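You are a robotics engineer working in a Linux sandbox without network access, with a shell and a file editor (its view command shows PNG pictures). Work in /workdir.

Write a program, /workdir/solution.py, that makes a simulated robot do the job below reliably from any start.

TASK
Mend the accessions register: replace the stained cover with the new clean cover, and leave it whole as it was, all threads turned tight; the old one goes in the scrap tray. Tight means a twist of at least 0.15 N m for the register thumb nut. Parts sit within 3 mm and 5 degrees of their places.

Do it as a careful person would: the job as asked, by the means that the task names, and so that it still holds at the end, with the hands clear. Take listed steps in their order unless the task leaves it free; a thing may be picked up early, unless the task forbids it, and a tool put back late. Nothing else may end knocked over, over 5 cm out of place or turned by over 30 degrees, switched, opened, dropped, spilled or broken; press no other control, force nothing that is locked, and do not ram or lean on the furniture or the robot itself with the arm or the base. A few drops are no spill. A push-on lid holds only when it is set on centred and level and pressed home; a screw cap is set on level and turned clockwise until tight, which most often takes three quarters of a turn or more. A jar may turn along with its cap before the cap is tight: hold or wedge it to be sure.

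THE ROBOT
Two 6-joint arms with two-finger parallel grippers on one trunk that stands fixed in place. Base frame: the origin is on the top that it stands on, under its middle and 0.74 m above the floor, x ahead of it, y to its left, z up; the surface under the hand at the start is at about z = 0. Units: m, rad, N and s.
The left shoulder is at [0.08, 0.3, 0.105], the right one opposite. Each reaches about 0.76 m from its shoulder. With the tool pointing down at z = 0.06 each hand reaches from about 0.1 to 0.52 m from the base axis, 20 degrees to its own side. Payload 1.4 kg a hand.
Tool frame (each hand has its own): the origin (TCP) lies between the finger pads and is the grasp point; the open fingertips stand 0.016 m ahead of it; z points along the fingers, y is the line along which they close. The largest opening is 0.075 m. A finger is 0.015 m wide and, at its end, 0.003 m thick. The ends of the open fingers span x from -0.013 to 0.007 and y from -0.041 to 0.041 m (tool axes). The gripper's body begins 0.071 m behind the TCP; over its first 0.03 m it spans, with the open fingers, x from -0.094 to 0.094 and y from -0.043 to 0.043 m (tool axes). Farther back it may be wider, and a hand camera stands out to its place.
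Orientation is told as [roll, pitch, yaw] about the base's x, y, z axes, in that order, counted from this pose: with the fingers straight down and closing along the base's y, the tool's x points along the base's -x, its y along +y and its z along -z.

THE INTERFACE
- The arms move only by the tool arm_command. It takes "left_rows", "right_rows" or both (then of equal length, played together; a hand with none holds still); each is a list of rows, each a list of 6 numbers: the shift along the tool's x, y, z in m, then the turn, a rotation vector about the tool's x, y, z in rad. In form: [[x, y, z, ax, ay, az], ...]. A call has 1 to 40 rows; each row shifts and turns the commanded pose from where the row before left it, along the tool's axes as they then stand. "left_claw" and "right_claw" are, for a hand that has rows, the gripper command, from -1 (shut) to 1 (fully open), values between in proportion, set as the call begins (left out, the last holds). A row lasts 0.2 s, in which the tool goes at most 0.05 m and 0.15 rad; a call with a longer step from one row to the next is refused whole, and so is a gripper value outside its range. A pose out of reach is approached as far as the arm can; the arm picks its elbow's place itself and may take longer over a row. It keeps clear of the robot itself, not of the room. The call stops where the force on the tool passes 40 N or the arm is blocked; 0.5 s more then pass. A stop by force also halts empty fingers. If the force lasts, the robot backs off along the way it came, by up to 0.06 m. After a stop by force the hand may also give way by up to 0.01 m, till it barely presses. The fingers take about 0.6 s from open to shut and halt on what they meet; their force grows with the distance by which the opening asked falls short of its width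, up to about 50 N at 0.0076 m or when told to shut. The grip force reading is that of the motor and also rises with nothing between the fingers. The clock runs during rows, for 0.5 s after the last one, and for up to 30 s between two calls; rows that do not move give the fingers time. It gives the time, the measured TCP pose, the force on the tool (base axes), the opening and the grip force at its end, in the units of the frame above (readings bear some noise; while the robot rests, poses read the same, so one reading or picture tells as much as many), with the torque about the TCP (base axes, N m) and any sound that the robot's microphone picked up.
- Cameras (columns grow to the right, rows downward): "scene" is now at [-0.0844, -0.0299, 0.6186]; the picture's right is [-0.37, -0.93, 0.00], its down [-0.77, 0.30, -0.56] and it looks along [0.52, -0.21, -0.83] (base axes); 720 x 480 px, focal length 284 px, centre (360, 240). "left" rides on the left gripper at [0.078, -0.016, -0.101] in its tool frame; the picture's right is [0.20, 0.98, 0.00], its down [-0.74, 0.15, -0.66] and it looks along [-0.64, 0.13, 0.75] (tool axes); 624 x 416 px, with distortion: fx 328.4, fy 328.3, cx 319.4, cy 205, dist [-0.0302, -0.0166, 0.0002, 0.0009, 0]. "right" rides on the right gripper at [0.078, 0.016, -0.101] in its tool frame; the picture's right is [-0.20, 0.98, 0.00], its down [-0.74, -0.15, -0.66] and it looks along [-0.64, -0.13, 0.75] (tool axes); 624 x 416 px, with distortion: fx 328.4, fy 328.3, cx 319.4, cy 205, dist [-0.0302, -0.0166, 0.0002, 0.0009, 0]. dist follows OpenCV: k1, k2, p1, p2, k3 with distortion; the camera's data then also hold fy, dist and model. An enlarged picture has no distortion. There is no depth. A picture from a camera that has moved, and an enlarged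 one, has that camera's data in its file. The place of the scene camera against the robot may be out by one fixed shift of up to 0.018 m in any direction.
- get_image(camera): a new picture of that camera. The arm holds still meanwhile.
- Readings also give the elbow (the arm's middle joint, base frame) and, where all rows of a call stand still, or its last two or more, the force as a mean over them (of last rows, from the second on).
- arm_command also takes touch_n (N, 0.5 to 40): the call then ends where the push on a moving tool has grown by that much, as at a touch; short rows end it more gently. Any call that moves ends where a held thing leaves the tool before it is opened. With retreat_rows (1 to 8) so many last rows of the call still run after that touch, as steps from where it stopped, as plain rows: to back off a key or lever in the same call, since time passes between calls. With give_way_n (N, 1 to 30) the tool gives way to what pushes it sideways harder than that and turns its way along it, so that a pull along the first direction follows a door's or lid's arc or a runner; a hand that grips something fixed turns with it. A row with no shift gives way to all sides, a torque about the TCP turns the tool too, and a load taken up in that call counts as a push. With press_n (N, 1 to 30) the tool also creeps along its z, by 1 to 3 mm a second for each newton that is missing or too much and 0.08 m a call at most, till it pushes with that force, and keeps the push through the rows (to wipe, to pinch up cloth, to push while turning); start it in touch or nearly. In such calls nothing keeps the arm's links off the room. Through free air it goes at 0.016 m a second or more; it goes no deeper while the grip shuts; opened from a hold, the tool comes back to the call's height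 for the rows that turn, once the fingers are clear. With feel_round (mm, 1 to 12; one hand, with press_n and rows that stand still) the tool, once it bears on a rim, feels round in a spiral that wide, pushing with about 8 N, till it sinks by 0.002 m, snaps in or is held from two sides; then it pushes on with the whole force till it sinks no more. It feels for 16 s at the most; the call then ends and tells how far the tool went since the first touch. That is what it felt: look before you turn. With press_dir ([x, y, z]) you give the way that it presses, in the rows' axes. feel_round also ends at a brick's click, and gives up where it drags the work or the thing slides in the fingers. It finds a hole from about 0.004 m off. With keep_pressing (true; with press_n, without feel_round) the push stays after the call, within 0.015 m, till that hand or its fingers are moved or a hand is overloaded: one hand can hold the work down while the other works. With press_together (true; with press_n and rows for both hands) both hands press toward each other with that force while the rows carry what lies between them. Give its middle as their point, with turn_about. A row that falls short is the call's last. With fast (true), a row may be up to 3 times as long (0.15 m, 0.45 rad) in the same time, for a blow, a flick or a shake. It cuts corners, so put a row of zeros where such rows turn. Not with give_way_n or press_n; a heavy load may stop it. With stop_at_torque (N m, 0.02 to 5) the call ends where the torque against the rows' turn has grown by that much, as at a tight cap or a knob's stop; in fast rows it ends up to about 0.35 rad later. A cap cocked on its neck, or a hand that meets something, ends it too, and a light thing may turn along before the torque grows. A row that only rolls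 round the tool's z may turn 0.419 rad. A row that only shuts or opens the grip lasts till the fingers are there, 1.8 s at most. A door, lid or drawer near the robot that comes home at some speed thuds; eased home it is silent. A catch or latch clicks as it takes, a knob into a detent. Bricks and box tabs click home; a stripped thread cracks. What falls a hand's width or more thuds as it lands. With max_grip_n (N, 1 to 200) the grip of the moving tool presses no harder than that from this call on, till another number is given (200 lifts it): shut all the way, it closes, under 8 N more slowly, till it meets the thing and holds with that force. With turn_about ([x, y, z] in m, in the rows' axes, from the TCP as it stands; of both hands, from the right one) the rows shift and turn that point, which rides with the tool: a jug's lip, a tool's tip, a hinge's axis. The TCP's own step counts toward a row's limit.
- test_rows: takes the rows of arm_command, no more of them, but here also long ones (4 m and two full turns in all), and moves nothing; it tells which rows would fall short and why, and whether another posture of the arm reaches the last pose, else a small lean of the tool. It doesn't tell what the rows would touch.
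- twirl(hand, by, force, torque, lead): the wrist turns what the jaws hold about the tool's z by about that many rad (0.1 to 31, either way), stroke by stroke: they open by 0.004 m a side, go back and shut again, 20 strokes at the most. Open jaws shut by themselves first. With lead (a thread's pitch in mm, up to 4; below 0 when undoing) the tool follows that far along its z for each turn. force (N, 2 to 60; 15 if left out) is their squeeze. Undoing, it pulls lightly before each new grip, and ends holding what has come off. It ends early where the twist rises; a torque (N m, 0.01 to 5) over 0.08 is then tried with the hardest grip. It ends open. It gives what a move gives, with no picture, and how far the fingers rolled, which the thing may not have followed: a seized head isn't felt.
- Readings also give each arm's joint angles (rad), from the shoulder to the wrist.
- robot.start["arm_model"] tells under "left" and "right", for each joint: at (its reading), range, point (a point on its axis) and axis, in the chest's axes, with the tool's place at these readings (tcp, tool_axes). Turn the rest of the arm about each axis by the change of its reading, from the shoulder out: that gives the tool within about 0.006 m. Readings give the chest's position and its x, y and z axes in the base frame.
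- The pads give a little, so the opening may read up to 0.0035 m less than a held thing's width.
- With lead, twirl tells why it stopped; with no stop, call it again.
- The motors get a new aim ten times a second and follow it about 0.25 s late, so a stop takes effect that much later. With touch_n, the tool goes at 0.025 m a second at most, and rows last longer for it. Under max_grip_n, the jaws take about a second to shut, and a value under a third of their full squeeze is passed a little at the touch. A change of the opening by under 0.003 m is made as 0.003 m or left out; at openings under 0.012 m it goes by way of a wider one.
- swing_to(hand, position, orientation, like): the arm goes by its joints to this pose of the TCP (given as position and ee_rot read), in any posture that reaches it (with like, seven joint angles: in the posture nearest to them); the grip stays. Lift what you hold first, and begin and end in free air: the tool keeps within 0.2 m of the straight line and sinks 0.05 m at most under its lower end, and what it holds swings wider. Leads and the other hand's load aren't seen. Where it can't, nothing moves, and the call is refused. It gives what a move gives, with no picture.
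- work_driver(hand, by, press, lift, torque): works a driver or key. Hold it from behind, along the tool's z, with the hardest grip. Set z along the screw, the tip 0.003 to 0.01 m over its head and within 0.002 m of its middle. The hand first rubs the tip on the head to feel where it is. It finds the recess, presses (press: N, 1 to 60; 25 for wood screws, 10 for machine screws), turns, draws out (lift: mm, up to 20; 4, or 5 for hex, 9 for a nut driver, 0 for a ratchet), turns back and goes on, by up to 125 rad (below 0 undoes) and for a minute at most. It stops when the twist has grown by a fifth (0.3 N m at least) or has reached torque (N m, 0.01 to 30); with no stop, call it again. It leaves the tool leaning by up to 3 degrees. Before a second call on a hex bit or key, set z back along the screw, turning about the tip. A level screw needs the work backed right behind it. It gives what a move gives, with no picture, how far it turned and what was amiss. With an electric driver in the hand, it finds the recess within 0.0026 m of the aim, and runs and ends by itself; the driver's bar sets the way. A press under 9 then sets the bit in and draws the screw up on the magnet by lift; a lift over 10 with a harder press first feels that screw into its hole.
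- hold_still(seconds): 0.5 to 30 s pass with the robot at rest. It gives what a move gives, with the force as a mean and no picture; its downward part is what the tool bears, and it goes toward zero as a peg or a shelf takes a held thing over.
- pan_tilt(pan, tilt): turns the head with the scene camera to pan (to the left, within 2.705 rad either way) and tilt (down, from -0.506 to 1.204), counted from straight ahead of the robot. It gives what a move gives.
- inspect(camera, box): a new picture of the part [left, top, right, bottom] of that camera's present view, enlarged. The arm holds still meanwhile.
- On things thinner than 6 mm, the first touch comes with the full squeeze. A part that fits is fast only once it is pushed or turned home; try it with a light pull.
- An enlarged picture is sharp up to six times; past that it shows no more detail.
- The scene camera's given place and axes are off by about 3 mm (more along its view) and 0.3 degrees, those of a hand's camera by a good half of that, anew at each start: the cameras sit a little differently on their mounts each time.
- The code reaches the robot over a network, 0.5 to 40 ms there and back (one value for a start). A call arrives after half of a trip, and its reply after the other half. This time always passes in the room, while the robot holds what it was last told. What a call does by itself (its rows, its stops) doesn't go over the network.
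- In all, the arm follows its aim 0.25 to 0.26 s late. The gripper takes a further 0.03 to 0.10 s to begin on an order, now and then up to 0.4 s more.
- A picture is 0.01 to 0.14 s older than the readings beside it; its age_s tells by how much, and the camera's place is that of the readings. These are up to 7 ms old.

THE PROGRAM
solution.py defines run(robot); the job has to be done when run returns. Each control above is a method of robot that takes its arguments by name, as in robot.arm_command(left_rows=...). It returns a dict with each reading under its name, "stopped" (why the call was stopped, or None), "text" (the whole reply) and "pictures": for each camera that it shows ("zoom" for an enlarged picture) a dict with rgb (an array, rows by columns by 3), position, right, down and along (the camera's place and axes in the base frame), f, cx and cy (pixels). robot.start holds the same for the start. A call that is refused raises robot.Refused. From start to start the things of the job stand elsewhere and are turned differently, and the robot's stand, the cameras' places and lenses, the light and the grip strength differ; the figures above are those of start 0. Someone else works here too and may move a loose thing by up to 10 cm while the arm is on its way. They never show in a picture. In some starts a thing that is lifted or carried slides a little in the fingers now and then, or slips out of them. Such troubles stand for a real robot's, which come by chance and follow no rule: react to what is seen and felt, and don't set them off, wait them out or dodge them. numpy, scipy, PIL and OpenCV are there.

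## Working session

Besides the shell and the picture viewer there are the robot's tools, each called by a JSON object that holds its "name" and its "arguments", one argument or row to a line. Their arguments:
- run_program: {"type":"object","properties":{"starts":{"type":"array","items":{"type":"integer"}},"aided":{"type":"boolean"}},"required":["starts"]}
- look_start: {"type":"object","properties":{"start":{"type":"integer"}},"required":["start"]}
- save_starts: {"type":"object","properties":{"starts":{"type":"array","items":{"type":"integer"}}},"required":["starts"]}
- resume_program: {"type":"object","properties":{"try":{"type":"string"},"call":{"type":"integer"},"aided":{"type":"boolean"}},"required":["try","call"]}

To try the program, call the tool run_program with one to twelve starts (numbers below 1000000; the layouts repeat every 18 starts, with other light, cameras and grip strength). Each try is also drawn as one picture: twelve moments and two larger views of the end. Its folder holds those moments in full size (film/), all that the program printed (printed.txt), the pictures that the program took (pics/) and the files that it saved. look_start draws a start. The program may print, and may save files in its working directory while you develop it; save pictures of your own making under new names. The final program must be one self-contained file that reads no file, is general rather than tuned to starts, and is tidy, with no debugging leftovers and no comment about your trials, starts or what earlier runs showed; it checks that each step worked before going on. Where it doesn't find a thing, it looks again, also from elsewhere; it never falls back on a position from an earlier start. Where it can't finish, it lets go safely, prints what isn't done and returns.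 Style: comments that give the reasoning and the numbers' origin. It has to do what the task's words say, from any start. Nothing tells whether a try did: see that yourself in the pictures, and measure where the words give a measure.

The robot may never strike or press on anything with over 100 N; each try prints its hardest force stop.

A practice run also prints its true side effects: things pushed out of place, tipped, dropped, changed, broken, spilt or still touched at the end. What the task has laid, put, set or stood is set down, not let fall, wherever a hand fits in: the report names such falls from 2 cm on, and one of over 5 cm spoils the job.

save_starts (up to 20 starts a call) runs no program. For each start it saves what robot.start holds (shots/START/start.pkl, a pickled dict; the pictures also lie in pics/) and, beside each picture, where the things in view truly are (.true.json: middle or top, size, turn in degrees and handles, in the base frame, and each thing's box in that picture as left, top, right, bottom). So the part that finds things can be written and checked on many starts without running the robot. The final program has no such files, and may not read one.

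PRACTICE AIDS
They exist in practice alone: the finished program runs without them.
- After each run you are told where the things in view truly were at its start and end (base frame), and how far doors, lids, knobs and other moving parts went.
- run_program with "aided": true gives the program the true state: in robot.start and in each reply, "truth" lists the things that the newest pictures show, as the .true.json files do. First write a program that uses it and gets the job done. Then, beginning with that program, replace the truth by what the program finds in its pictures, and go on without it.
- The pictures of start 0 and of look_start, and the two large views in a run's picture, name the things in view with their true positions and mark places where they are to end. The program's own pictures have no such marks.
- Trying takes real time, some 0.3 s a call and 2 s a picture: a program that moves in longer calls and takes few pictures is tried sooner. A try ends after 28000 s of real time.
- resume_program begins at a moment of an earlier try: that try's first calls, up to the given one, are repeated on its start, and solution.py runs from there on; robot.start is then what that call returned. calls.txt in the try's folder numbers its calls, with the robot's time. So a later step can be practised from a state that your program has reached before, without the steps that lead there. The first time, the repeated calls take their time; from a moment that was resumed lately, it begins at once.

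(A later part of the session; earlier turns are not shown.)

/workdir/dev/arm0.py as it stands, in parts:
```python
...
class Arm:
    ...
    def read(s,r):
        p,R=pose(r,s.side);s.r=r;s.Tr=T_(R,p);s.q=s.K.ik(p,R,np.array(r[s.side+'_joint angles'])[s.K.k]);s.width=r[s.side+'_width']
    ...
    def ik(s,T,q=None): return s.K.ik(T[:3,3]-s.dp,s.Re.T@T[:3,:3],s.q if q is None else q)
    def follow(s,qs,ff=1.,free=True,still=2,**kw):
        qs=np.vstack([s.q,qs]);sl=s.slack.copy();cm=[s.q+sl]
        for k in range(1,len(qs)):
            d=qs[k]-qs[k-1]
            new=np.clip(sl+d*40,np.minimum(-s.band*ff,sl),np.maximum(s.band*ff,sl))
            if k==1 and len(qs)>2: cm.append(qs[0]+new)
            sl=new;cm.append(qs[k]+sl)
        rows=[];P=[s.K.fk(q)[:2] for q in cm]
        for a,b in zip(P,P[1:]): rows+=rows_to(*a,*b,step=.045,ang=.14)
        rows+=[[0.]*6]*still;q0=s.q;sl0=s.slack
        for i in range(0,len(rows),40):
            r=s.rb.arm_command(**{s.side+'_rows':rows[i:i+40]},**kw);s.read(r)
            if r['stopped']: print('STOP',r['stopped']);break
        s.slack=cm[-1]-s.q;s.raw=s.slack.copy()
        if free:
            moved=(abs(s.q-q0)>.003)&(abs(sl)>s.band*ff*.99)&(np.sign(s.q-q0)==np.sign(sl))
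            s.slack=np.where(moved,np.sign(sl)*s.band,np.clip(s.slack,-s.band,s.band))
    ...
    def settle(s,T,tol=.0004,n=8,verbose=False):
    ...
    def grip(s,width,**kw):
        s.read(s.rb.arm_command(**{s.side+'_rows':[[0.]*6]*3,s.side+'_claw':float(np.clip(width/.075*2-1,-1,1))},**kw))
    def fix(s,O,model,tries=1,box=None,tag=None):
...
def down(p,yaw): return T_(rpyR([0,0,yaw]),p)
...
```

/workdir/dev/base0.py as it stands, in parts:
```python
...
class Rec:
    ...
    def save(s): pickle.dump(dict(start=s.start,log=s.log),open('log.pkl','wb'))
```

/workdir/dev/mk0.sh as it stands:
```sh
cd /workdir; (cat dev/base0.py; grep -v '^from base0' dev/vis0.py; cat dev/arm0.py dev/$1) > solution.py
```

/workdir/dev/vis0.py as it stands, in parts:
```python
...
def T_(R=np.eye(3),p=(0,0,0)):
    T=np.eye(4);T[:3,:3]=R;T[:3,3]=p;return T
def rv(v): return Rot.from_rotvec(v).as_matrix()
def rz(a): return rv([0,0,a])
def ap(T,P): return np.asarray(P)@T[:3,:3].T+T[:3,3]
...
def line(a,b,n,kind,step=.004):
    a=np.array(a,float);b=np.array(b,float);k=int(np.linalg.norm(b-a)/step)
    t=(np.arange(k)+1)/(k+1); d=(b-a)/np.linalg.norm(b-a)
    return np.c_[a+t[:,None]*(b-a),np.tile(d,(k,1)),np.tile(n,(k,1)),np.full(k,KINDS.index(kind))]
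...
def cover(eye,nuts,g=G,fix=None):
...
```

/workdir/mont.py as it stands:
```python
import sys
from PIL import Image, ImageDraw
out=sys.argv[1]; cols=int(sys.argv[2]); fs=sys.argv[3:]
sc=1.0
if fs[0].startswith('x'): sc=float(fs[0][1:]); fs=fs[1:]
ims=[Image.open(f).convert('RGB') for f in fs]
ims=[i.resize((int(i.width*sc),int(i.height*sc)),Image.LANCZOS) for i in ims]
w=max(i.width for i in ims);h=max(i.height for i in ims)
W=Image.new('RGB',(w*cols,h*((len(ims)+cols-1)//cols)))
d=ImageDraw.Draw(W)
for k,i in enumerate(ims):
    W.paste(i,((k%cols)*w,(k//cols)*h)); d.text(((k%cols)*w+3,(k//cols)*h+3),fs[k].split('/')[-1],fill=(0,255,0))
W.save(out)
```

View /workdir/tmp/m.png

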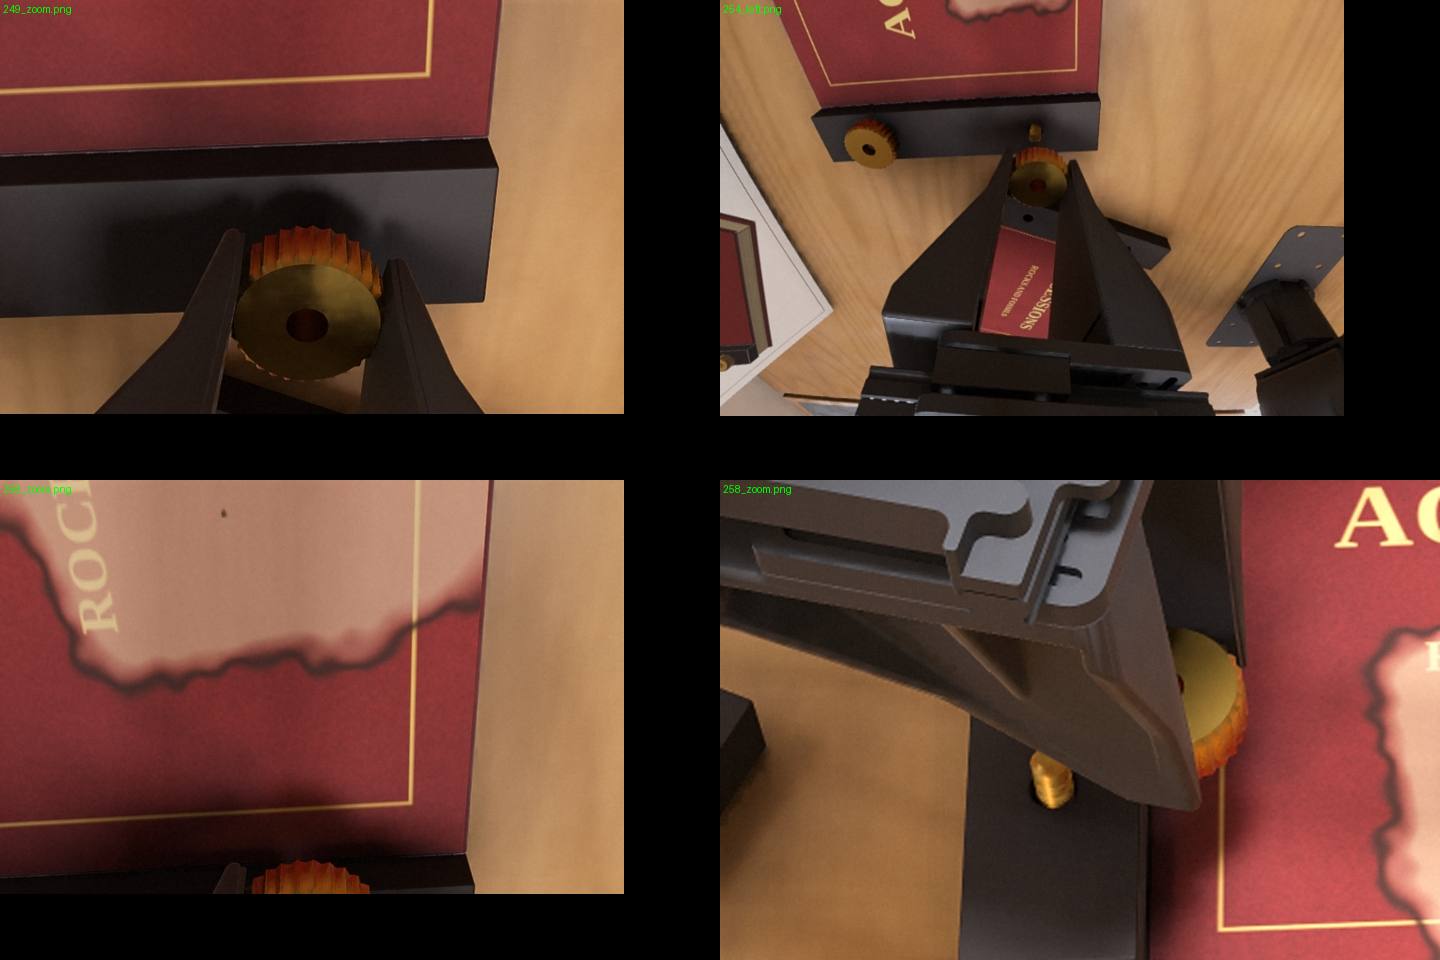

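```bash
cd /workdir; cat > dev/e6.py <<'E'
def run(robot):
    np.set_printoptions(precision=3,suppress=True,linewidth=200)
    rb=Rec(robot)
    try: go(rb)
    finally: rb.save()
def tr(r): return [(t['name'][-6:],t['centre'],t['yaw'],t['tilt']) for t in r['truth'] if 'nut' in t['name'] or 'acc' in t['name']]
def st(a,tag):
    r=a.r;s=a.side;print(tag,r['time'],'p',a.T[:3,3]*1e3,'q',a.q,'raw',a.raw*1e3,'F',r.get(s+'_mean force'),'M',r[s+'_moment'],'w',a.width,r[s+'_gripper_force'],r['stopped'],[(k,r[k]) for k in r if 'sound' in k or 'hear' in k],flush=True)
def go(rb):
    a=Arm(rb,'left');O=T_(rz(np.radians(-85)),[.35,.0195,.022]);reg=lambda eye:cover(eye,True)
    a.Re=rv(np.radians([3,0.5,-2.8]));a.dp=np.array([.0006,.005,-.005]);a.slack=a.band*[1,-1,1,-1,1,-1]*0
    def at(dx,dy,z,y=1.4): return down(ap(O,[-.0905+dx,-.0421+dy,z]),y)
    def look(): print('   ',tr(rb.inspect(camera='left',box=[200,60,440,220])))
    a.line(at(0,0,.052));a.fix(O,reg,5,tag='a')
    for k,(dx,dy) in enumerate([(0,0),(.002,0),(0,.0035)]):
        T=at(dx,dy,.045);a.line(T,step=.004);a.fix(O,reg,tag=f'h{k}');a.settle(T,tol=.0007,n=4);a.fix(O,reg,tag=f'i{k}');st(a,'above')
        a.line(at(dx,dy,.033),step=.002,free=False);st(a,'down');a.fix(O,reg,tag=f'j{k}');look()
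        if k:
            r=rb.arm_command(left_rows=[[0.]*6]*10,press_n=5,feel_round=4);print(r['text'][:700]);a.read(r);a.fix(O,reg,tag=f'k{k}');look();a.slack*=0
        a.line(at(0,0,.052),step=.004);st(a,'up');look()
    T=at(0,0,.045);a.line(T,step=.004);a.fix(O,reg);a.settle(T,tol=.0007,n=4);a.fix(O,reg,tag='m')
    a.line(at(0,0,.033),step=.002,free=False);st(a,'down');a.fix(O,reg,tag='n');look()
    P=a.T
    for y in (1.0,.6,.2,-.4,-1.1,-1.8):
        a.line(at(0,0,.035,y),free=False);st(a,f'turn {y}');a.fix(O,reg);look()
    P=a.T;a.line(T_(p=[0,0,.008])@P,step=.002,free=False);st(a,'pull');a.fix(O,reg);look()
    a.line(P,step=.002,free=False);st(a,'back');look()
E
bash dev/mk0.sh e6.py
```

```text
(no output)
```

{"name": "resume_program", "arguments": {
  "try": "008_start2",
  "call": 224,
  "aided": true
}}

```text
start 2: the program ran to its end; ended at 409 s after 74 calls; force stops 0; side effects: register old is still touched; register nut0 is still touched; picture: runs/009_start2/film.png
truly, at the start (base frame, m): accessions register middle [0.347, 0.01, 0.023], turned -85.0 degrees; clean cover middle [0.299, 0.289, 0.007], turned 69.0 degrees; register thumb nut middle [0.297, 0.097, 0.042], turned -85.0 degrees; register thumb nut middle [0.38, 0.105, 0.042], turned -85.0 degrees; stained cover middle [0.347, 0.01, 0.029], turned -85.0 degrees; scrap tray top [0.34, -0.28, 0.004], turned -90.0 degrees; scrap tray middle [0.34, -0.28, 0.012], turned -90.0 degrees; register leaflet middle [0.604, 0.128, 0.133], turned -91.0 degrees
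truly, at the end (base frame, m): accessions register middle [0.352, 0.022, 0.023], turned -86.0 degrees; clean cover middle [0.299, 0.289, 0.007], turned 69.0 degrees; register thumb nut middle [0.303, 0.109, 0.048], turned -58.0 degrees; register thumb nut middle [0.387, 0.116, 0.043], turned -85.0 degrees; stained cover middle [0.352, 0.022, 0.029], turned -85.0 degrees; scrap tray top [0.34, -0.28, 0.004], turned -90.0 degrees; scrap tray middle [0.34, -0.28, 0.012], turned -90.0 degrees; register leaflet middle [0.604, 0.128, 0.133], turned -91.0 degrees
6 1.799 1.061 1.53  0.802] raw [  2.605  20.786 -11.634 -30.183  22.464 -17.457] F [-3.67, 2.11, 0.31] M [0.23, 0.13, 0.05] w 0.0235 37.8 None []
fix None 148 270 0.51 dp [ 0.6  3.1 -1.6] w [ 2.82  0.61 -2.41] tcp in obj [-89.8 -43.6  36.4]
    [('gister', [0.352, 0.022, 0.023], -85.0, 0), ('mb nut', [0.303, 0.109, 0.048], 56.0, 0), ('mb nut', [0.386, 0.116, 0.042], -85.0, 0)]
turn -0.4 400.8 p [297.102 106.223  57.241] q [0.639 0.302 1.74  1.077 1.541 0.278] raw [  3.104  22.442 -16.533 -31.804  19.701 -20.244] F [-3.69, 2.79, -0.77] M [0.12, 0.14, 0.06] w 0.0235 38.1 None []
fix None 114 311 0.51 dp [  5.4   1.9 -10.4] w [ 2.06 -2.87 -2.81] tcp in obj [-89.4 -40.5  26.4]
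    [('gister', [0.352, 0.022, 0.023], -85.0, 0), ('mb nut', [0.303, 0.109, 0.048], 22.0, 0), ('mb nut', [0.386, 0.116, 0.042], -85.0, 0)]
turn -1.1 403.2 p [300.292 107.032  49.299] q [ 0.715  0.335  1.696  1.137  1.523 -0.34 ] raw [  5.7   -21.563 -33.543  30.926 -27.334 -20.899] F [-3.26, 3.53, -8.12] M [0.12, -0.26, 0.07] w 0.0235 38.0 None []
fix None 144 320 0.52 dp [ 4.2  2.2 -0.2] w [ 1.8   0.04 -2.42] tcp in obj [-91.9 -43.   37.5]
    [('gister', [0.352, 0.022, 0.023], -86.0, 0), ('mb nut', [0.303, 0.109, 0.048], -17.0, 0), ('mb nut', [0.387, 0.116, 0.043], -85.0, 0)]
turn -1.8 405.6 p [300.506 108.22   58.706] q [ 0.8    0.227  1.834  1.059  1.56  -0.961] raw [  9.35  -21.689  20.29  -21.628   4.425 -17.838] F [3.69, -1.93, 1.1] M [-0.04, -0.04, 0.08] w 0.0235 37.3 None []
fix None 223 327 0.35 dp [ 2.9  1.  -0.2] w [ 3.05  0.16 -2.34] tcp in obj [-91.6 -43.   36.7]
    [('gister', [0.352, 0.022, 0.023], -86.0, 0), ('mb nut', [0.303, 0.109, 0.048], -58.0, 0), ('mb nut', [0.387, 0.116, 0.042], -85.0, 0)]
pull 407.8 p [298.694 107.845  60.153] q [ 0.8    0.227  1.827  1.072  1.561 -0.964] raw [  9.532 -34.66  -39.083  34.822   4.059 -14.553] F [-0.15, 1.96, -9.37] M [0.05, -0.12, 0.04] w 0.0235 38.0 None []
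fix None 224 327 0.38 dp [ 3.5  0.2 -1.5] w [ 2.72 -0.06 -2.33] tcp in obj [-91.5 -42.9  36.9]
    [('gister', [0.352, 0.022, 0.023], -86.0, 0), ('mb nut', [0.303, 0.109, 0.048], -58.0, 0), ('mb nut', [0.387, 0.116, 0.043], -85.0, 0)]
back 409.1 p [299.369 106.956  58.472] q [ 0.8    0.227  1.83   1.068  1.562 -0.963] raw [  9.336 -13.027 -25.839  16.861  14.505  14.124] F [0.43, 2.74, -7.69] M [-0.04, -0.05, -0.01] w 0.0235 37.6 None []
    [('gister', [0.352, 0.022, 0.023], -86.0, 0), ('mb nut', [0.303, 0.109, 0.048], -58.0, 0), ('mb nut', [0.387, 0.116, 0.043], -85.0, 0)]
```

```bash
cd /workdir; cut -c1-260 runs/009_start2/printed.txt | head -90
```

```text
fix a 197 237 0.26 dp [-0.6  3.1 -4.7] w [ 3.07  0.5  -3.04] tcp in obj [-81.5 -39.2  54.1]
fix h0 198 234 0.23 dp [-1.3  3.3 -4.8] w [ 3.    0.6  -3.11] tcp in obj [-88.8 -44.1  44.4]
fix i0 202 234 0.24 dp [-1.5  2.9 -4.9] w [ 2.99  0.65 -3.1 ] tcp in obj [-89.9 -42.4  44.3]
above 324.0 p [299.898 105.31   66.299] q [0.536 0.06  1.989 1.051 1.532 1.989] raw [-14.424 -26.255  17.193 -10.112  20.672 -17.043] F [3.08, -2.73, 0.43] M [-0.02, 0.06, 0.04] w 0.0235 38.5 None []
down 326.5 p [300.098 105.31   58.099] q [0.532 0.077 2.005 1.027 1.526 1.978] raw [ -7.297  23.295  37.546 -33.393  21.727  -1.543] F [-0.56, -1.02, 7.78] M [0.13, 0.08, 0.06] w 0.0235 38.5 None []
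fix j0 196 234 0.21 dp [-1.3  2.7 -3.1] w [ 2.82  0.57 -3.08] tcp in obj [-89.6 -42.1  37.9]
    [('gister', [0.351, 0.02, 0.023], -85.0, 0), ('mb nut', [0.301, 0.107, 0.048], 128.0, 0), ('mb nut', [0.385, 0.114, 0.042], -85.0, 0)]
up 328.5 p [300.094 105.606  75.996] q [0.538 0.055 1.961 1.088 1.538 1.99 ] raw [  6.294 -23.667 -16.571  10.593  18.046  11.689] F [0.0, 0.57, -2.77] M [-0.08, -0.02, -0.04] w 0.0235 38.7 None []
    [('gister', [0.351, 0.02, 0.023], -85.0, 0), ('mb nut', [0.302, 0.109, 0.063], 129.0, 1), ('mb nut', [0.385, 0.114, 0.042], -85.0, 0)]
fix h1 197 232 0.26 dp [ 0.4  5.  -3.4] w [ 3.06  0.45 -2.8 ] tcp in obj [-91.8 -41.6  40.9]
fix i1 196 234 0.22 dp [-0.   4.6 -5.1] w [ 2.96  0.51 -2.69] tcp in obj [-88.  -43.4  45.1]
above 334.8 p [299.081 103.338  67.062] q [0.549 0.063 1.983 1.058 1.528 1.995] raw [ 11.207  14.666  20.6   -20.387 -12.744  14.355] F [0.4, 0.75, -2.55] M [-0.04, -0.02, 0.06] w 0.0235 38.5 None []
down 337.4 p [300.281 105.538  60.562] q [0.539 0.08  1.99  1.046 1.526 1.982] raw [ -1.351  26.243  45.107 -49.295  21.17   -0.402] F [0.19, -0.32, 12.0] M [0.18, 0.06, 0.04] w 0.0235 38.9 None []
fix j1 197 235 0.22 dp [-1.3  2.8 -2.9] w [ 2.83  0.55 -3.1 ] tcp in obj [-88.3 -43.5  40.8]
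    [('gister', [0.351, 0.02, 0.023], -85.0, 0), ('mb nut', [0.3, 0.106, 0.052], 128.0, 1), ('mb nut', [0.385, 0.115, 0.042], -85.0, 0)]
time: 354.2
left_position: [0.3008, 0.1016, 0.0629]
left_ee_rot: [-0.021, 0.045, 1.449]
left_wrist_force: [4.8, -1.8, 7.0]
left_mean force: [-0.58, 0.06, 6.96]
left_moment: [0.18, 0.25, -0.03]
left_width: 0.0235
left_gripper_force: 37.6
left_joint angles: [0.543, 0.072, 0.0, 2.011, 1.023, 1.538, 1.991]
left_elbow: [0.093, 0.28, 0.3679]
right_position: [0.3555, -0.0702, 0.0386]
right_ee_rot: [0.077, -0.75, 1.566]
right_wrist_force: [-0.5, -4.3, 14.7]
right_mean force: [-1.07, -3.76, 15.45]
right_still pressing with: 15
right_moment: [-0.03, 0.56, 0.2]
right_width: 0.0749
right_gripper_force: 0.1
right_joint angles: [0.45, 0.262, 0.0, 1.955, 0.62, 0.871, -1.033]
right_elbow: [0.1391, -0.2622, 
fix k1 197 234 0.26 dp [-0.9  3.5 -4. ] w [ 3.    0.48 -2.62] tcp in obj [-89.6 -42.4  36.9]
    [('gister', [0.351, 0.021, 0.023], -85.0, 0), ('mb nut', [0.302, 0.108, 0.048], 127.0, 0), ('mb nut', [0.386, 0.115, 0.042], -85.0, 0)]
up 356.3 p [293.829 110.187  67.074] q [0.537 0.048 2.    1.071 1.537 1.98 ] raw [-11.434 -15.636 -59.307  30.    -21.02  -10.543] F [-0.02, -0.39, -2.99] M [0.0, -0.05, 0.02] w 0.0235 37.4 None []
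    [('gister', [0.351, 0.021, 0.023], -85.0, 0), ('mb nut', [0.295, 0.113, 0.056], 126.0, 1), ('mb nut', [0.386, 0.115, 0.042], -85.0, 0)]
fix h2 194 234 0.22 dp [-2.1  2.5 -3.6] w [ 3.09  0.51 -2.93] tcp in obj [-90.  -41.2  39.6]
fix i2 195 232 0.23 dp [-2.4  2.4 -4.9] w [ 3.15  0.58 -2.89] tcp in obj [-91.6 -39.7  44.3]
above 362.6 p [302.514 107.254  66.309] q [0.52  0.066 1.984 1.05  1.527 1.972] raw [-10.082   9.319 -24.431 -14.442 -13.932 -11.949] F [3.07, -2.44, 0.47] M [0.03, 0.01, 0.07] w 0.0235 37.8 None []
down 365.1 p [301.414 105.854  59.809] q [0.528 0.085 1.989 1.042 1.531 1.976] raw [  3.444  28.915  40.649 -47.481  12.996   9.843] F [-0.08, 0.89, 10.36] M [0.13, 0.07, -0.07] w 0.0235 37.9 None []
fix j2 196 233 0.22 dp [-1.   3.3 -3. ] w [ 2.91  0.57 -2.65] tcp in obj [-91.1 -39.4  39.7]
    [('gister', [0.351, 0.021, 0.023], -85.0, 0), ('mb nut', [0.305, 0.11, 0.051], 126.0, 1), ('mb nut', [0.386, 0.115, 0.042], -85.0, 0)]
time: 381.9
left_position: [0.3054, 0.1063, 0.0652]
left_ee_rot: [-0.035, 0.076, 1.442]
left_wrist_force: [-1.2, -1.2, 5.5]
left_mean force: [-0.01, 0.77, 6.7]
left_moment: [0.03, 0.04, 0.03]
left_width: 0.0235
left_gripper_force: 37.8
left_joint angles: [0.506, 0.056, 0.0, 2.025, 1.0, 1.513, 1.953]
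left_elbow: [0.0899, 0.2832, 0.369]
right_position: [0.3558, -0.0697, 0.0386]
right_ee_rot: [0.077, -0.752, 1.567]
right_wrist_force: [-0.8, -4.4, 16.2]
right_mean force: [-0.68, -3.65, 15.82]
right_still pressing with: 15
right_moment: [0.01, 0.57, 0.2]
right_width: 0.0749
right_gripper_force: 0.2
right_joint angles: [0.45, 0.262, 0.0, 1.957, 0.616, 0.869, -1.033]
right_elbow: [0.1391, -0.2622, 
fix k2 196 234 0.24 dp [-2.2  0.6 -3.5] w [ 2.72  0.5  -2.86] tcp in obj [-91.2 -39.   39.7]
    [('gister', [0.351, 0.021, 0.023], -85.0, 0), ('mb nut', [0.305, 0.11, 0.052], 126.0, 2), ('mb nut', [0.386, 0.115, 0.042], -85.0, 0)]
up 383.9 p [300.678 108.503  61.308] q [0.519 0.089 1.981 1.066 1.534 1.98 ] raw [ 17.712  -2.44  -39.245  36.917  15.754  10.345] F [-2.22, 1.75, 1.18] M [-0.09, -0.02, -0.03] w 0.0235 37.7 None []
    [('gister', [0.351, 0.021, 0.023], -85.0, 0), ('mb nut', [0.305, 0.113, 0.052], 127.0, 1), ('mb nut', [0.386, 0.116, 0.042], -85.0, 0)]
fix None 201 227 0.31 dp [-1.   2.9 -4.4] w [ 2.89  0.73 -2.55] tcp in obj [-100.8  -43.7   38.6]
fix m 198 232 0.26 dp [-1.3  3.4 -4.8] w [ 3.02  0.63 -2.63] tcp in obj [-91.3 -43.   43.9]
down 392.4 p [299.112 107.781  60.242] q [0.531 0.068 2.006 1.036 1.531 1.975] raw [ -5.497  34.505  35.433 -42.612 -14.341  -5.881] F [-1.01, 0.82, 7.34] M [0.15, 0.01, 0.09] w 0.0235 37.9 None []
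fix n 199 234 0.29 dp [-1.8  1.9 -3.4] w [ 3.11  0.43 -2.86] tcp in obj [-90.9 -43.6  39.6]
    [('gister', [0.351, 0.022, 0.023], -85.0, 0), ('mb nut', [0.301, 0.11, 0.052], 126.0, 0), ('mb nut', [0.386, 0.116, 0.042], -85.0, 0)]
turn 1.0 394.5 p [300.249 104.505  58.249] q [0.515 0.141 1.939 1.028 1.519 1.566] raw [ -8.5    30.911 -14.19  -47.964  -5.493 -11.593] F [-4.83, 2.08, 2.4] M [0.29, 0.19, 0.08] w 0.0235 38.0 None []
fix None 183 232 0.31 dp [-2.3  2.1 -2.9] w [ 3.21  0.67 -2.77] tcp in obj [-89.3 -42.7  36.7]
    [('gister', [0.352, 0.022, 0.023], -85.0, 0), ('mb nut', [0.303, 0.109, 0.048], 103.0, 0), ('mb nut', [0.386, 0.116, 0.042], -85.0, 0)]
turn 0.6 396.5 p [297.317 104.004  57.809] q [0.533 0.209 1.859 1.053 1.522 1.185] raw [  3.796  19.815  -7.     -6.768  22.63  -21.269] F [-4.04, 1.36, 0.04] M [0.17, 0.09, 0.03] w 0.0235 37.3 None []
fix None 152 241 0.36 dp [ 0.1  2.9 -2.3] w [ 3.11  0.46 -2.45] tcp in obj [-89.4 -42.7  36.4]
    [('gister', [0.352, 0.022, 0.023], -85.0, 0), ('mb nut', [0.303, 0.109, 0.048], 81.0, 0), ('mb nut', [0.386, 0.116, 0.042], -85.0, 0)]
turn 0.2 398.6 p [298.186 104.905  57.711] q [0.57  0.256 1.799 1.061 1.53  0.802] raw [  2.605  20.786 -11.634 -30.183  22.464 -17.457] F [-3.67, 2.11, 0.31] M [0.23, 0.13, 0.05] w 0.0235 37.8 None []
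fix None 148 270 0.51 dp [ 0.6  3.1 -1.6] w [ 2.82  0.61 -2.41] tcp in obj [-89.8 -43.6  36.4]
    [('gister', [0.352, 0.022, 0.023], -85.0, 0), ('mb nut', [0.303, 0.109, 0.048], 56.0, 0), ('mb nut', [0.386, 0.116, 0.042], -85.0, 0)]
turn -0.4 400.8 p [297.102 106.223  57.241] q [0.639 0.302 1.74  1.077 1.541 0.278] raw [  3.104  22.442 -16.533 -31.804  19.701 -20.244] F [-3.69, 2.79, -0.77] M [0.12, 0.14, 0.06] w 0.0235 38.1 None []
fix None 114 311 0.51 dp [  5.4   1.9 -10.4] w [ 2.06 -2.87 -2.81] tcp in obj [-89.4 -40.5  26.4]
    [('gister', [0.352, 0.022, 0.023], -85.0, 0), ('mb nut', [0.303, 0.109, 0.048], 22.0, 0), ('mb nut', [0.386, 0.116, 0.042], -85.0, 0)]
turn -1.1 403.2 p [300.292 107.032  49.299] q [ 0.715  0.335  1.696  1.137  1.523 -0.34 ] raw [  5.7   -21.563 -33.543  30.926 -27.334 -20.899] F [-3.26, 3.53, -8.12] M [0.12, -0.26, 0.07] w 0.0235 38.0 None []
fix None 144 320 0.52 dp [ 4.2  2.2 -0.2] w [ 1.8   0.04 -2.42] tcp in obj [-91.9 -43.   37.5]
    [('gister', [0.352, 0.022, 0.023], -86.0, 0), ('mb nut', [0.303, 0.109, 0.048], -17.0, 0), ('mb nut', [0.387, 0.116, 0.043], -85.0, 0)]
turn -1.8 405.6 p [300.506 108.22   58.706] q [ 0.8    0.227  1.834  1.059  1.56  -0.961] raw [  9.35  -21.689  20.29  -21.628   4.425 -17.838] F [3.69, -1.93, 1.1] M [-0.04, -0.04, 0.08] w 0.0235 37.3 None []
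```

```bash
cd /workdir; python3 -c "
import pickle,numpy as np
np.set_printoptions(precision=4,suppress=True,linewidth=200)
for s in (2,5):
  S=pickle.load(open(f'shots/{s}/start.pkl','rb'))
  for h in ('left','right'):
    m=S['arm_model'][h]
    for k in m: print(h,k,np.array(m[k]).tolist())
print(S.keys()); print({k:v for k,v in S['pictures']['scene'].items() if k!='rgb'})
"; python3 mont.py tmp/m.png 3 x0.75 shots/{1,6,8,13,15,17}/pics/000_scene.png; grep -h -o '"name": "register leaflet", "centre": [^t]*' shots/{0,1,2,3,4,5,6,7,8,9,10,11,12,13,14,15,16,17}/pics/000_scene.true.json
```

```text
left at [0.01344, 0.43773, 0.00017, 1.33867, 1.37375, 1.55422, 0.01641]
left range [[-2.58309, 3.01942], [-1.53589, 2.05949], [0.0, 0.0], [0.03491, 3.05433], [-1.53589, 1.53589], [0.03491, 3.10669], [-2.05949, 2.05949]]
left point [[0.06, 0.3, -0.0409], [0.08, 0.2997, 0.0], [0.08, 0.2997, 0.0], [0.1919, 0.2982, 0.2391], [0.444, 0.2948, 0.2478], [0.4828, 0.2943, 0.1735], [0.443, 0.2943, 0.1385]]
left axis [[0.0, 0.0, -1.0], [0.0134, 0.9999, 0.0], [0.0, 0.0, 0.0], [0.0134, 0.9999, 0.0], [0.0134, 0.9999, 0.0], [0.9999, -0.0134, -0.0085], [0.0088, 0.0164, 0.9998]]
left slides [False, False, False, False, False, False, False]
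left tcp [0.3979, 0.292, 0.008]
left tool_axes [[-1.0, -0.003, 0.0088], [-0.0031, 0.9999, -0.0164], [-0.0088, -0.0164, -0.9998]]
right at [0.0103, 0.45012, 0.0, 1.2877, 1.42175, 1.55631, 0.01641]
right range [[-2.58309, 3.01942], [-1.53589, 2.05949], [0.0, 0.0], [0.03491, 3.05433], [-1.53589, 1.53589], [0.03491, 3.10669], [-2.05949, 2.05949]]
right point [[0.06, -0.3, -0.0409], [0.08, -0.2998, 0.0], [0.08, -0.2998, 0.0], [0.1948, -0.2986, 0.2377], [0.4464, -0.296, 0.2562], [0.4846, -0.2957, 0.1815], [0.4444, -0.2956, 0.1469]]
right axis [[0.0, 0.0, 1.0], [-0.0102, 0.9999, 0.0], [0.0, 0.0, 0.0], [-0.0102, 0.9999, 0.0], [-0.0102, 0.9999, 0.0], [-0.9998, -0.0102, 0.018], [-0.0182, 0.0142, -0.9997]]
right slides [False, False, False, False, False, False, False]
right tcp [0.398, -0.2934, 0.0167]
right tool_axes [[-0.9998, 0.0062, 0.0183], [0.0065, 0.9999, 0.0141], [-0.0182, 0.0142, -0.9997]]
left at [0.011, 0.44, 0.00017, 1.31388, 1.39801, 1.55928, 0.01588]
left range [[-2.58309, 3.01942], [-1.53589, 2.05949], [0.0, 0.0], [0.03491, 3.05433], [-1.53589, 1.53589], [0.03491, 3.10669], [-2.05949, 2.05949]]
left point [[0.06, 0.3, -0.0409], [0.08, 0.2998, 0.0], [0.08, 0.2998, 0.0], [0.1925, 0.2985, 0.2389], [0.4443, 0.2957, 0.2532], [0.483, 0.2953, 0.1788], [0.4431, 0.2954, 0.144]]
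left axis [[0.0, 0.0, -1.0], [0.011, 0.9999, 0.0], [0.0, 0.0, 0.0], [0.011, 0.9999, 0.0], [0.011, 0.9999, 0.0], [0.9999, -0.011, -0.0103], [0.0104, 0.0115, 0.9999]]
left slides [False, False, False, False, False, False, False]
left tcp [0.3978, 0.2936, 0.0134]
left tool_axes [[-0.9999, -0.0048, 0.0105], [-0.005, 0.9999, -0.0114], [-0.0104, -0.0115, -0.9999]]
right at [0.00663, 0.44384, 0.0, 1.28735, 1.42262, 1.55753, 0.01885]
right range [[-2.58309, 3.01942], [-1.53589, 2.05949], [0.0, 0.0], [0.03491, 3.05433], [-1.53589, 1.53589], [0.03491, 3.10669], [-2.05949, 2.05949]]
right point [[0.06, -0.3, -0.0409], [0.08, -0.2998, 0.0], [0.08, -0.2998, 0.0], [0.1934, -0.2991, 0.2384], [0.4448, -0.2974, 0.2586], [0.4834, -0.2972, 0.1841], [0.4435, -0.297, 0.1493]]
right axis [[0.0, 0.0, 1.0], [-0.0067, 1.0, 0.0], [0.0, 0.0, 0.0], [-0.0067, 1.0, 0.0], [-0.0067, 1.0, 0.0], [-0.9999, -0.0067, 0.0122], [-0.0123, 0.0132, -0.9998]]
right slides [False, False, False, False, False, False, False]
right tcp [0.3979, -0.2947, 0.0188]
right tool_axes [[-0.9999, 0.0121, 0.0124], [0.0122, 0.9998, 0.0131], [-0.0123, 0.0132, -0.9998]]
dict_keys(['stopped', 'text', 'time', 'left_position', 'left_ee_rot', 'left_wrist_force', 'left_moment', 'left_width', 'left_gripper_force', 'left_joint angles', 'left_elbow', 'right_position', 'right_ee_rot', 'right_wrist_force', 'right_moment', 'right_width', 'right_gripper_force', 'right_joint angles', 'right_elbow', 'chest position', 'chest axes', 'head pan, tilt', 'pictures', 'arm_model'])
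{'position': array([-0.0966, -0.0174,  0.6048]), 'right': array([-0.2651, -0.9642,  0.    ]), 'down': array([-0.885 ,  0.2433, -0.397 ]), 'along': array([ 0.3828, -0.1052, -0.9178]), 'f': 281.5, 'cx': 360.0, 'cy': 240.0, 'age_s': 0.11}
"name": "register leaflet", "centre": [0.536, 0.083, 0.133], "size": [0.42, 0.193, 0.265], "yaw": -71.0, "
"name": "register leaflet", "centre": [0.585, 0.136, 0.133], "size": [0.42, 0.193, 0.265], "yaw": -89.0, "
"name": "register leaflet", "centre": [0.604, 0.128, 0.133], "size": [0.42, 0.193, 0.265], "yaw": -91.0, "
"name": "register leaflet", "centre": [0.587, 0.104, 0.133], "size": [0.42, 0.193, 0.265], "yaw": -86.0, "
"name": "register leaflet", "centre": [0.571, 0.113, 0.133], "size": [0.42, 0.193, 0.265], "yaw": -89.0, "
"name": "register leaflet", "centre": [0.516, -0.011, 0.133], "size": [0.42, 0.193, 0.265], "yaw": -91.0, "
"name": "register leaflet", "centre": [0.614, 0.13, 0.133], "size": [0.42, 0.193, 0.265], "yaw": -90.0, "
"name": "register leaflet", "centre": [0.608, 0.055, 0.133], "size": [0.42, 0.193, 0.265], "yaw": -90.0, "
"name": "register leaflet", "centre": [0.53, 0.015, 0.133], "size": [0.42, 0.193, 0.265], "yaw": -95.0, "
"name": "register leaflet", "centre": [0.579, 0.176, 0.133], "size": [0.42, 0.193, 0.265], "yaw": -94.0, "
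"name": "register leaflet", "centre": [0.567, -0.005, 0.133], "size": [0.42, 0.193, 0.265], "yaw": -92.0, "
"name": "register leaflet", "centre": [0.59, 0.088, 0.133], "size": [0.42, 0.193, 0.265], "yaw": -91.0, "
"name": "register leaflet", "centre": [0.587, 0.169, 0.133], "size": [0.42, 0.193, 0.265], "yaw": -87.0, "
"name": "register leaflet", "centre": [0.632, -0.024, 0.133], "size": [0.42, 0.193, 0.265], "yaw": -135.0, "
"name": "register leaflet", "centre": [0.554, 0.155, 0.133], "size": [0.42, 0.193, 0.265], "yaw": -88.0, "
"name": "register leaflet", "centre": [0.584, 0.018, 0.133], "size": [0.42, 0.193, 0.265], "yaw": -82.0, "
"name": "register leaflet", "centre": [0.604, 0.173, 0.133], "size": [0.42, 0.193, 0.265], "yaw": -89.0, "
"name": "register leaflet", "centre": [0.706, 0.079, 0.133], "size": [0.42, 0.193, 0.265], "yaw": -129.0, "
```

View /workdir/tmp/m.png

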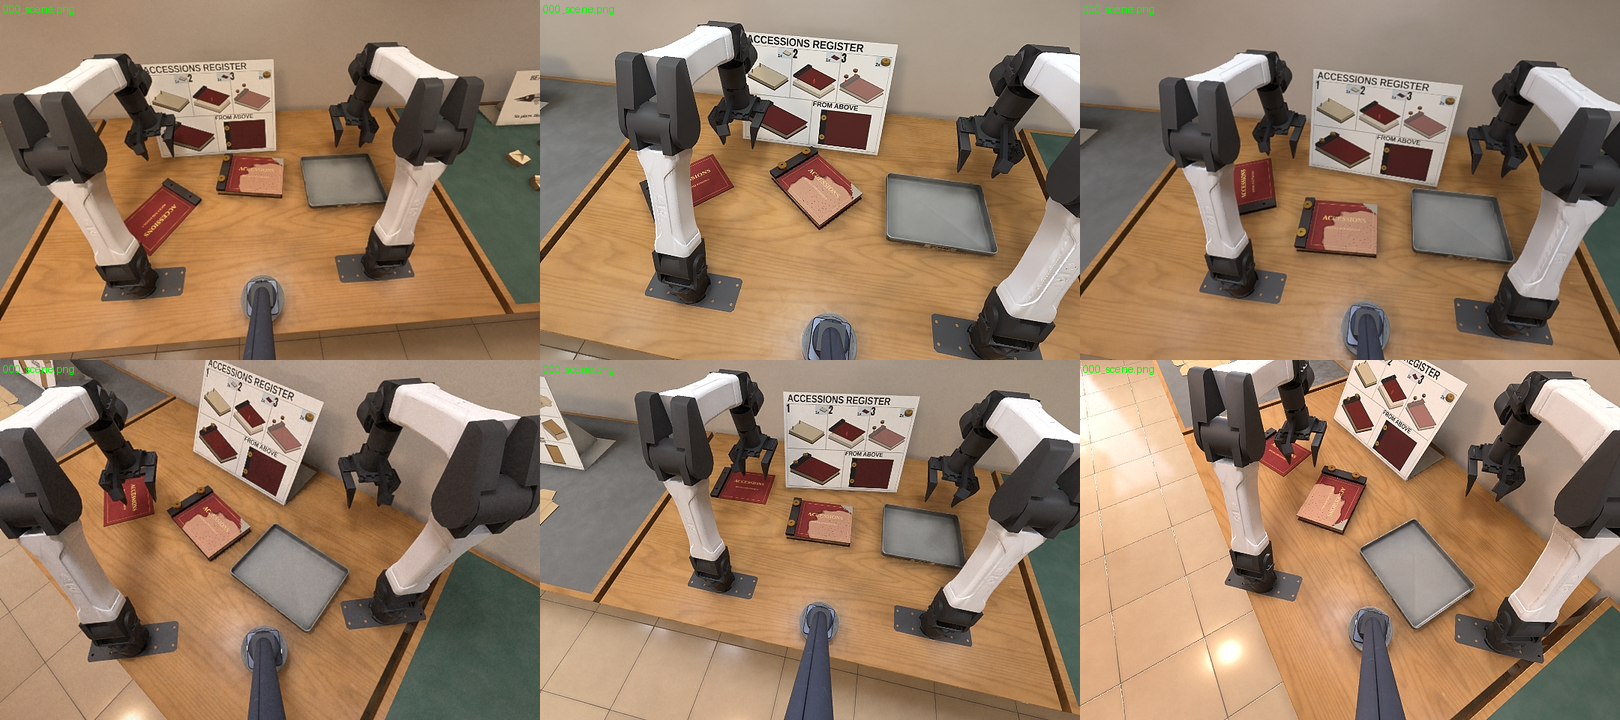

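```bash
cd /workdir; tail -1 runs/009_start2/calls.txt; sed -i 's/rows+=rows_to(\*a,\*b,step=.045,ang=.14)/rows+=rows_to(*a,*b,step=.045,ang=.42 if kw.get("fast") else .14)/' dev/arm0.py; cat > dev/e7.py <<'E'
def run(robot):
    np.set_printoptions(precision=3,suppress=True,linewidth=200)
    rb=Rec(robot)
    try: go(rb)
    finally: rb.save()
def tr(r): return [(t['centre'],t['yaw'],t['tilt']) for t in r['truth'] if 'nut' in t['name'] or 'acc' in t['name']][:2]
def st(a,tag):
    r=a.r;s=a.side;print(tag,r['time'],'p',a.T[:3,3]*1e3,'q5',round(a.q[5],3),'raw',a.raw*1e3,'F',r.get(s+'_mean force'),'M',r[s+'_moment'],'w',a.width,r[s+'_gripper_force'],r['stopped'],[(k,r[k]) for k in r if 'sound' in k or 'hear' in k],flush=True)
def go(rb):
    import time
    a=Arm(rb,'left');O=T_(rz(np.radians(-85.5)),[.352,.022,.022]);reg=lambda eye:cover(eye,True)
    a.Re=rv(np.radians([3,0.2,-2.4]));a.dp=np.array([.003,.001,-.0005]);a.slack=np.array([9,-13,-25,16,14,14])*1e-3
    a.fix(O,reg);dp0=a.dp.copy()
    def at(z,y): return down(ap(O,[-.091,-.0423,z]),y)
    def look(): 
        r=rb.inspect(camera='left',box=[200,60,440,220]);print('   ',tr(r));return tr(r)
    def arc(y0,y1,z,n,**kw):
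        qs=[a.q]
        for i in range(1,n+1):
            t=i/n;y=y0+(y1-y0)*(t-np.sin(2*np.pi*t)/2/np.pi*.6);a.dp=dp0+np.array([-.0035,.0035,-.0045])*(np.sin((y+.2))+1)/2
            qs.append(a.ik(at(z,y),qs[-1]))
        a.follow(qs[1:],fast=True,**kw)
    z=.0365;y0=-2.6;y1=1.3;y=-1.8;t0=time.time()
    for k in range(9):
        a.grip(.055);a.slack=np.clip(a.slack,-a.band,a.band);arc(y,y1,z,15);st(a,'back');look()
        a.grip(0,max_grip_n=30);z-=.0006;arc(y1,y0,z,15,free=False);y=y0;st(a,'end');look();print('real',time.time()-t0)
    a.grip(.055);a.slack=np.clip(a.slack,-a.band,a.band);arc(y,y1,z,15);a.grip(0,max_grip_n=30);st(a,'grip');look()
    y=y1
    for k in range(26):
        arc(y,y-.15,z,2,free=False);y-=.15;st(a,f'step {y:.2f}');look()
        if a.raw[5]<-.028: break
        y=min(y,y+.0)
E
bash dev/mk0.sh e7.py
```

```text
298 409.1 s inspect
```

```bash
cd /workdir; python3 - <<'E'
s=open('dev/e7.py').read()
i=s.index("    y=y1\n")
s=s[:i]+'''    def yaw(): R=a.Tr[:3,:3];return np.arctan2(-R[1,0],-R[0,0])
    arc(y1,y1-.3,z,3,free=False);c=yaw();fine=0
    for k in range(50):
        d=.025 if fine else .12;c-=d
        a.read(rb.arm_command(left_rows=[[0,0,0,0,0,d]]+[[0.]*6]*3));lag=yaw()-c
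        st(a,f'step c {c:.3f} lag {lag:.3f}');look()
        if lag>.03 or fine: fine+=1
        if fine>22: break
    a.grip(.055);look()
'''
open('dev/e7.py','w').write(s)
E
bash dev/mk0.sh e7.py
```

```text
(no output)
```

{"name": "resume_program", "arguments": {
  "try": "009_start2",
  "call": 298,
  "aided": true
}}

```text
start 2: the program ran to its end; ended at 564 s after 116 calls; force stops 0; side effects: register old is still touched; picture: runs/010_start2/film.png
truly, at the start (base frame, m): accessions register middle [0.347, 0.01, 0.023], turned -85.0 degrees; clean cover middle [0.299, 0.289, 0.007], turned 69.0 degrees; register thumb nut middle [0.297, 0.097, 0.042], turned -85.0 degrees; register thumb nut middle [0.38, 0.105, 0.042], turned -85.0 degrees; stained cover middle [0.347, 0.01, 0.029], turned -85.0 degrees; scrap tray top [0.34, -0.28, 0.004], turned -90.0 degrees; scrap tray middle [0.34, -0.28, 0.012], turned -90.0 degrees; register leaflet middle [0.604, 0.128, 0.133], turned -91.0 degrees
truly, at the end (base frame, m): accessions register middle [0.353, 0.026, 0.023], turned -85.0 degrees; clean cover middle [0.299, 0.289, 0.007], turned 69.0 degrees; register thumb nut middle [0.304, 0.113, 0.042], turned 48.0 degrees; register thumb nut middle [0.388, 0.12, 0.042], turned -85.0 degrees; stained cover middle [0.353, 0.026, 0.029], turned -85.0 degrees; scrap tray top [0.34, -0.28, 0.004], turned -90.0 degrees; scrap tray middle [0.34, -0.28, 0.012], turned -90.0 degrees; register leaflet middle [0.604, 0.128, 0.133], turned -91.0 degrees
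 0.0238 27.0 None []
    [([0.353, 0.026, 0.023], -85.0, 0), ([0.304, 0.113, 0.042], 55.0, 0)]
step c 0.113 lag 0.044 551.7 p [299.915 113.066  50.626] q5 0.714 raw [ -4.094   8.644  -6.894  -7.444  17.754 -18.17 ] F [-3.68, 1.53, -0.13] M [0.12, 0.05, 0.31] w 0.0238 27.4 None []
    [([0.353, 0.026, 0.023], -85.0, 0), ([0.304, 0.113, 0.042], 55.0, 0)]
step c 0.088 lag 0.044 553.0 p [299.915 113.066  50.626] q5 0.691 raw [ -4.094   8.644  -6.894  -7.444  17.754 -18.17 ] F [-3.45, 1.47, 0.02] M [0.11, 0.05, 0.32] w 0.0238 27.5 None []
    [([0.353, 0.026, 0.023], -85.0, 0), ([0.304, 0.113, 0.042], 53.0, 0)]
step c 0.063 lag 0.040 554.4 p [299.915 113.166  50.526] q5 0.665 raw [ -4.094   8.644  -6.894  -7.444  17.754 -18.17 ] F [-4.23, 2.63, -0.2] M [0.04, 0.05, 0.31] w 0.0238 27.5 None []
    [([0.353, 0.026, 0.023], -85.0, 0), ([0.304, 0.113, 0.042], 52.0, 0)]
step c 0.038 lag 0.046 555.7 p [299.915 113.266  50.426] q5 0.648 raw [ -4.094   8.644  -6.894  -7.444  17.754 -18.17 ] F [-3.19, 2.29, 0.02] M [0.03, 0.09, 0.36] w 0.0238 27.9 None []
    [([0.353, 0.026, 0.023], -85.0, 0), ([0.304, 0.113, 0.042], 51.0, 0)]
step c 0.013 lag 0.045 557.0 p [299.815 113.466  50.526] q5 0.624 raw [ -4.094   8.644  -6.894  -7.444  17.754 -18.17 ] F [-3.75, 2.45, -0.29] M [0.0, 0.08, 0.31] w 0.0238 27.4 None []
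    [([0.353, 0.026, 0.023], -85.0, 0), ([0.304, 0.113, 0.042], 51.0, 0)]
step c -0.012 lag 0.043 558.4 p [299.915 113.566  50.426] q5 0.6 raw [ -4.094   8.644  -6.894  -7.444  17.754 -18.17 ] F [-3.74, 2.68, -0.07] M [-0.01, 0.09, 0.29] w 0.0238 28.0 None []
    [([0.353, 0.026, 0.023], -85.0, 0), ([0.304, 0.113, 0.042], 50.0, 0)]
step c -0.037 lag 0.039 559.7 p [299.715 113.566  50.026] q5 0.574 raw [ -4.094   8.644  -6.894  -7.444  17.754 -18.17 ] F [-4.57, 2.52, 0.07] M [0.0, 0.06, 0.28] w 0.0238 28.2 None []
    [([0.353, 0.026, 0.023], -85.0, 0), ([0.304, 0.113, 0.042], 49.0, 0)]
step c -0.062 lag 0.045 561.1 p [299.815 113.666  50.026] q5 0.557 raw [ -4.094   8.644  -6.894  -7.444  17.754 -18.17 ] F [-3.52, 2.2, -0.13] M [-0.03, 0.03, 0.33] w 0.024 28.3 None []
    [([0.353, 0.026, 0.023], -85.0, 0), ([0.304, 0.113, 0.042], 48.0, 0)]
step c -0.087 lag 0.040 562.5 p [300.015 113.766  50.026] q5 0.53 raw [ -4.094   8.644  -6.894  -7.444  17.754 -18.17 ] F [-3.45, 2.8, 0.14] M [0.03, 0.1, 0.27] w 0.024 28.8 None []
    [([0.353, 0.026, 0.023], -86.0, 0), ([0.304, 0.113, 0.042], 48.0, 0)]
    [([0.353, 0.026, 0.023], -85.0, 0), ([0.304, 0.113, 0.042], 48.0, 0)]
```

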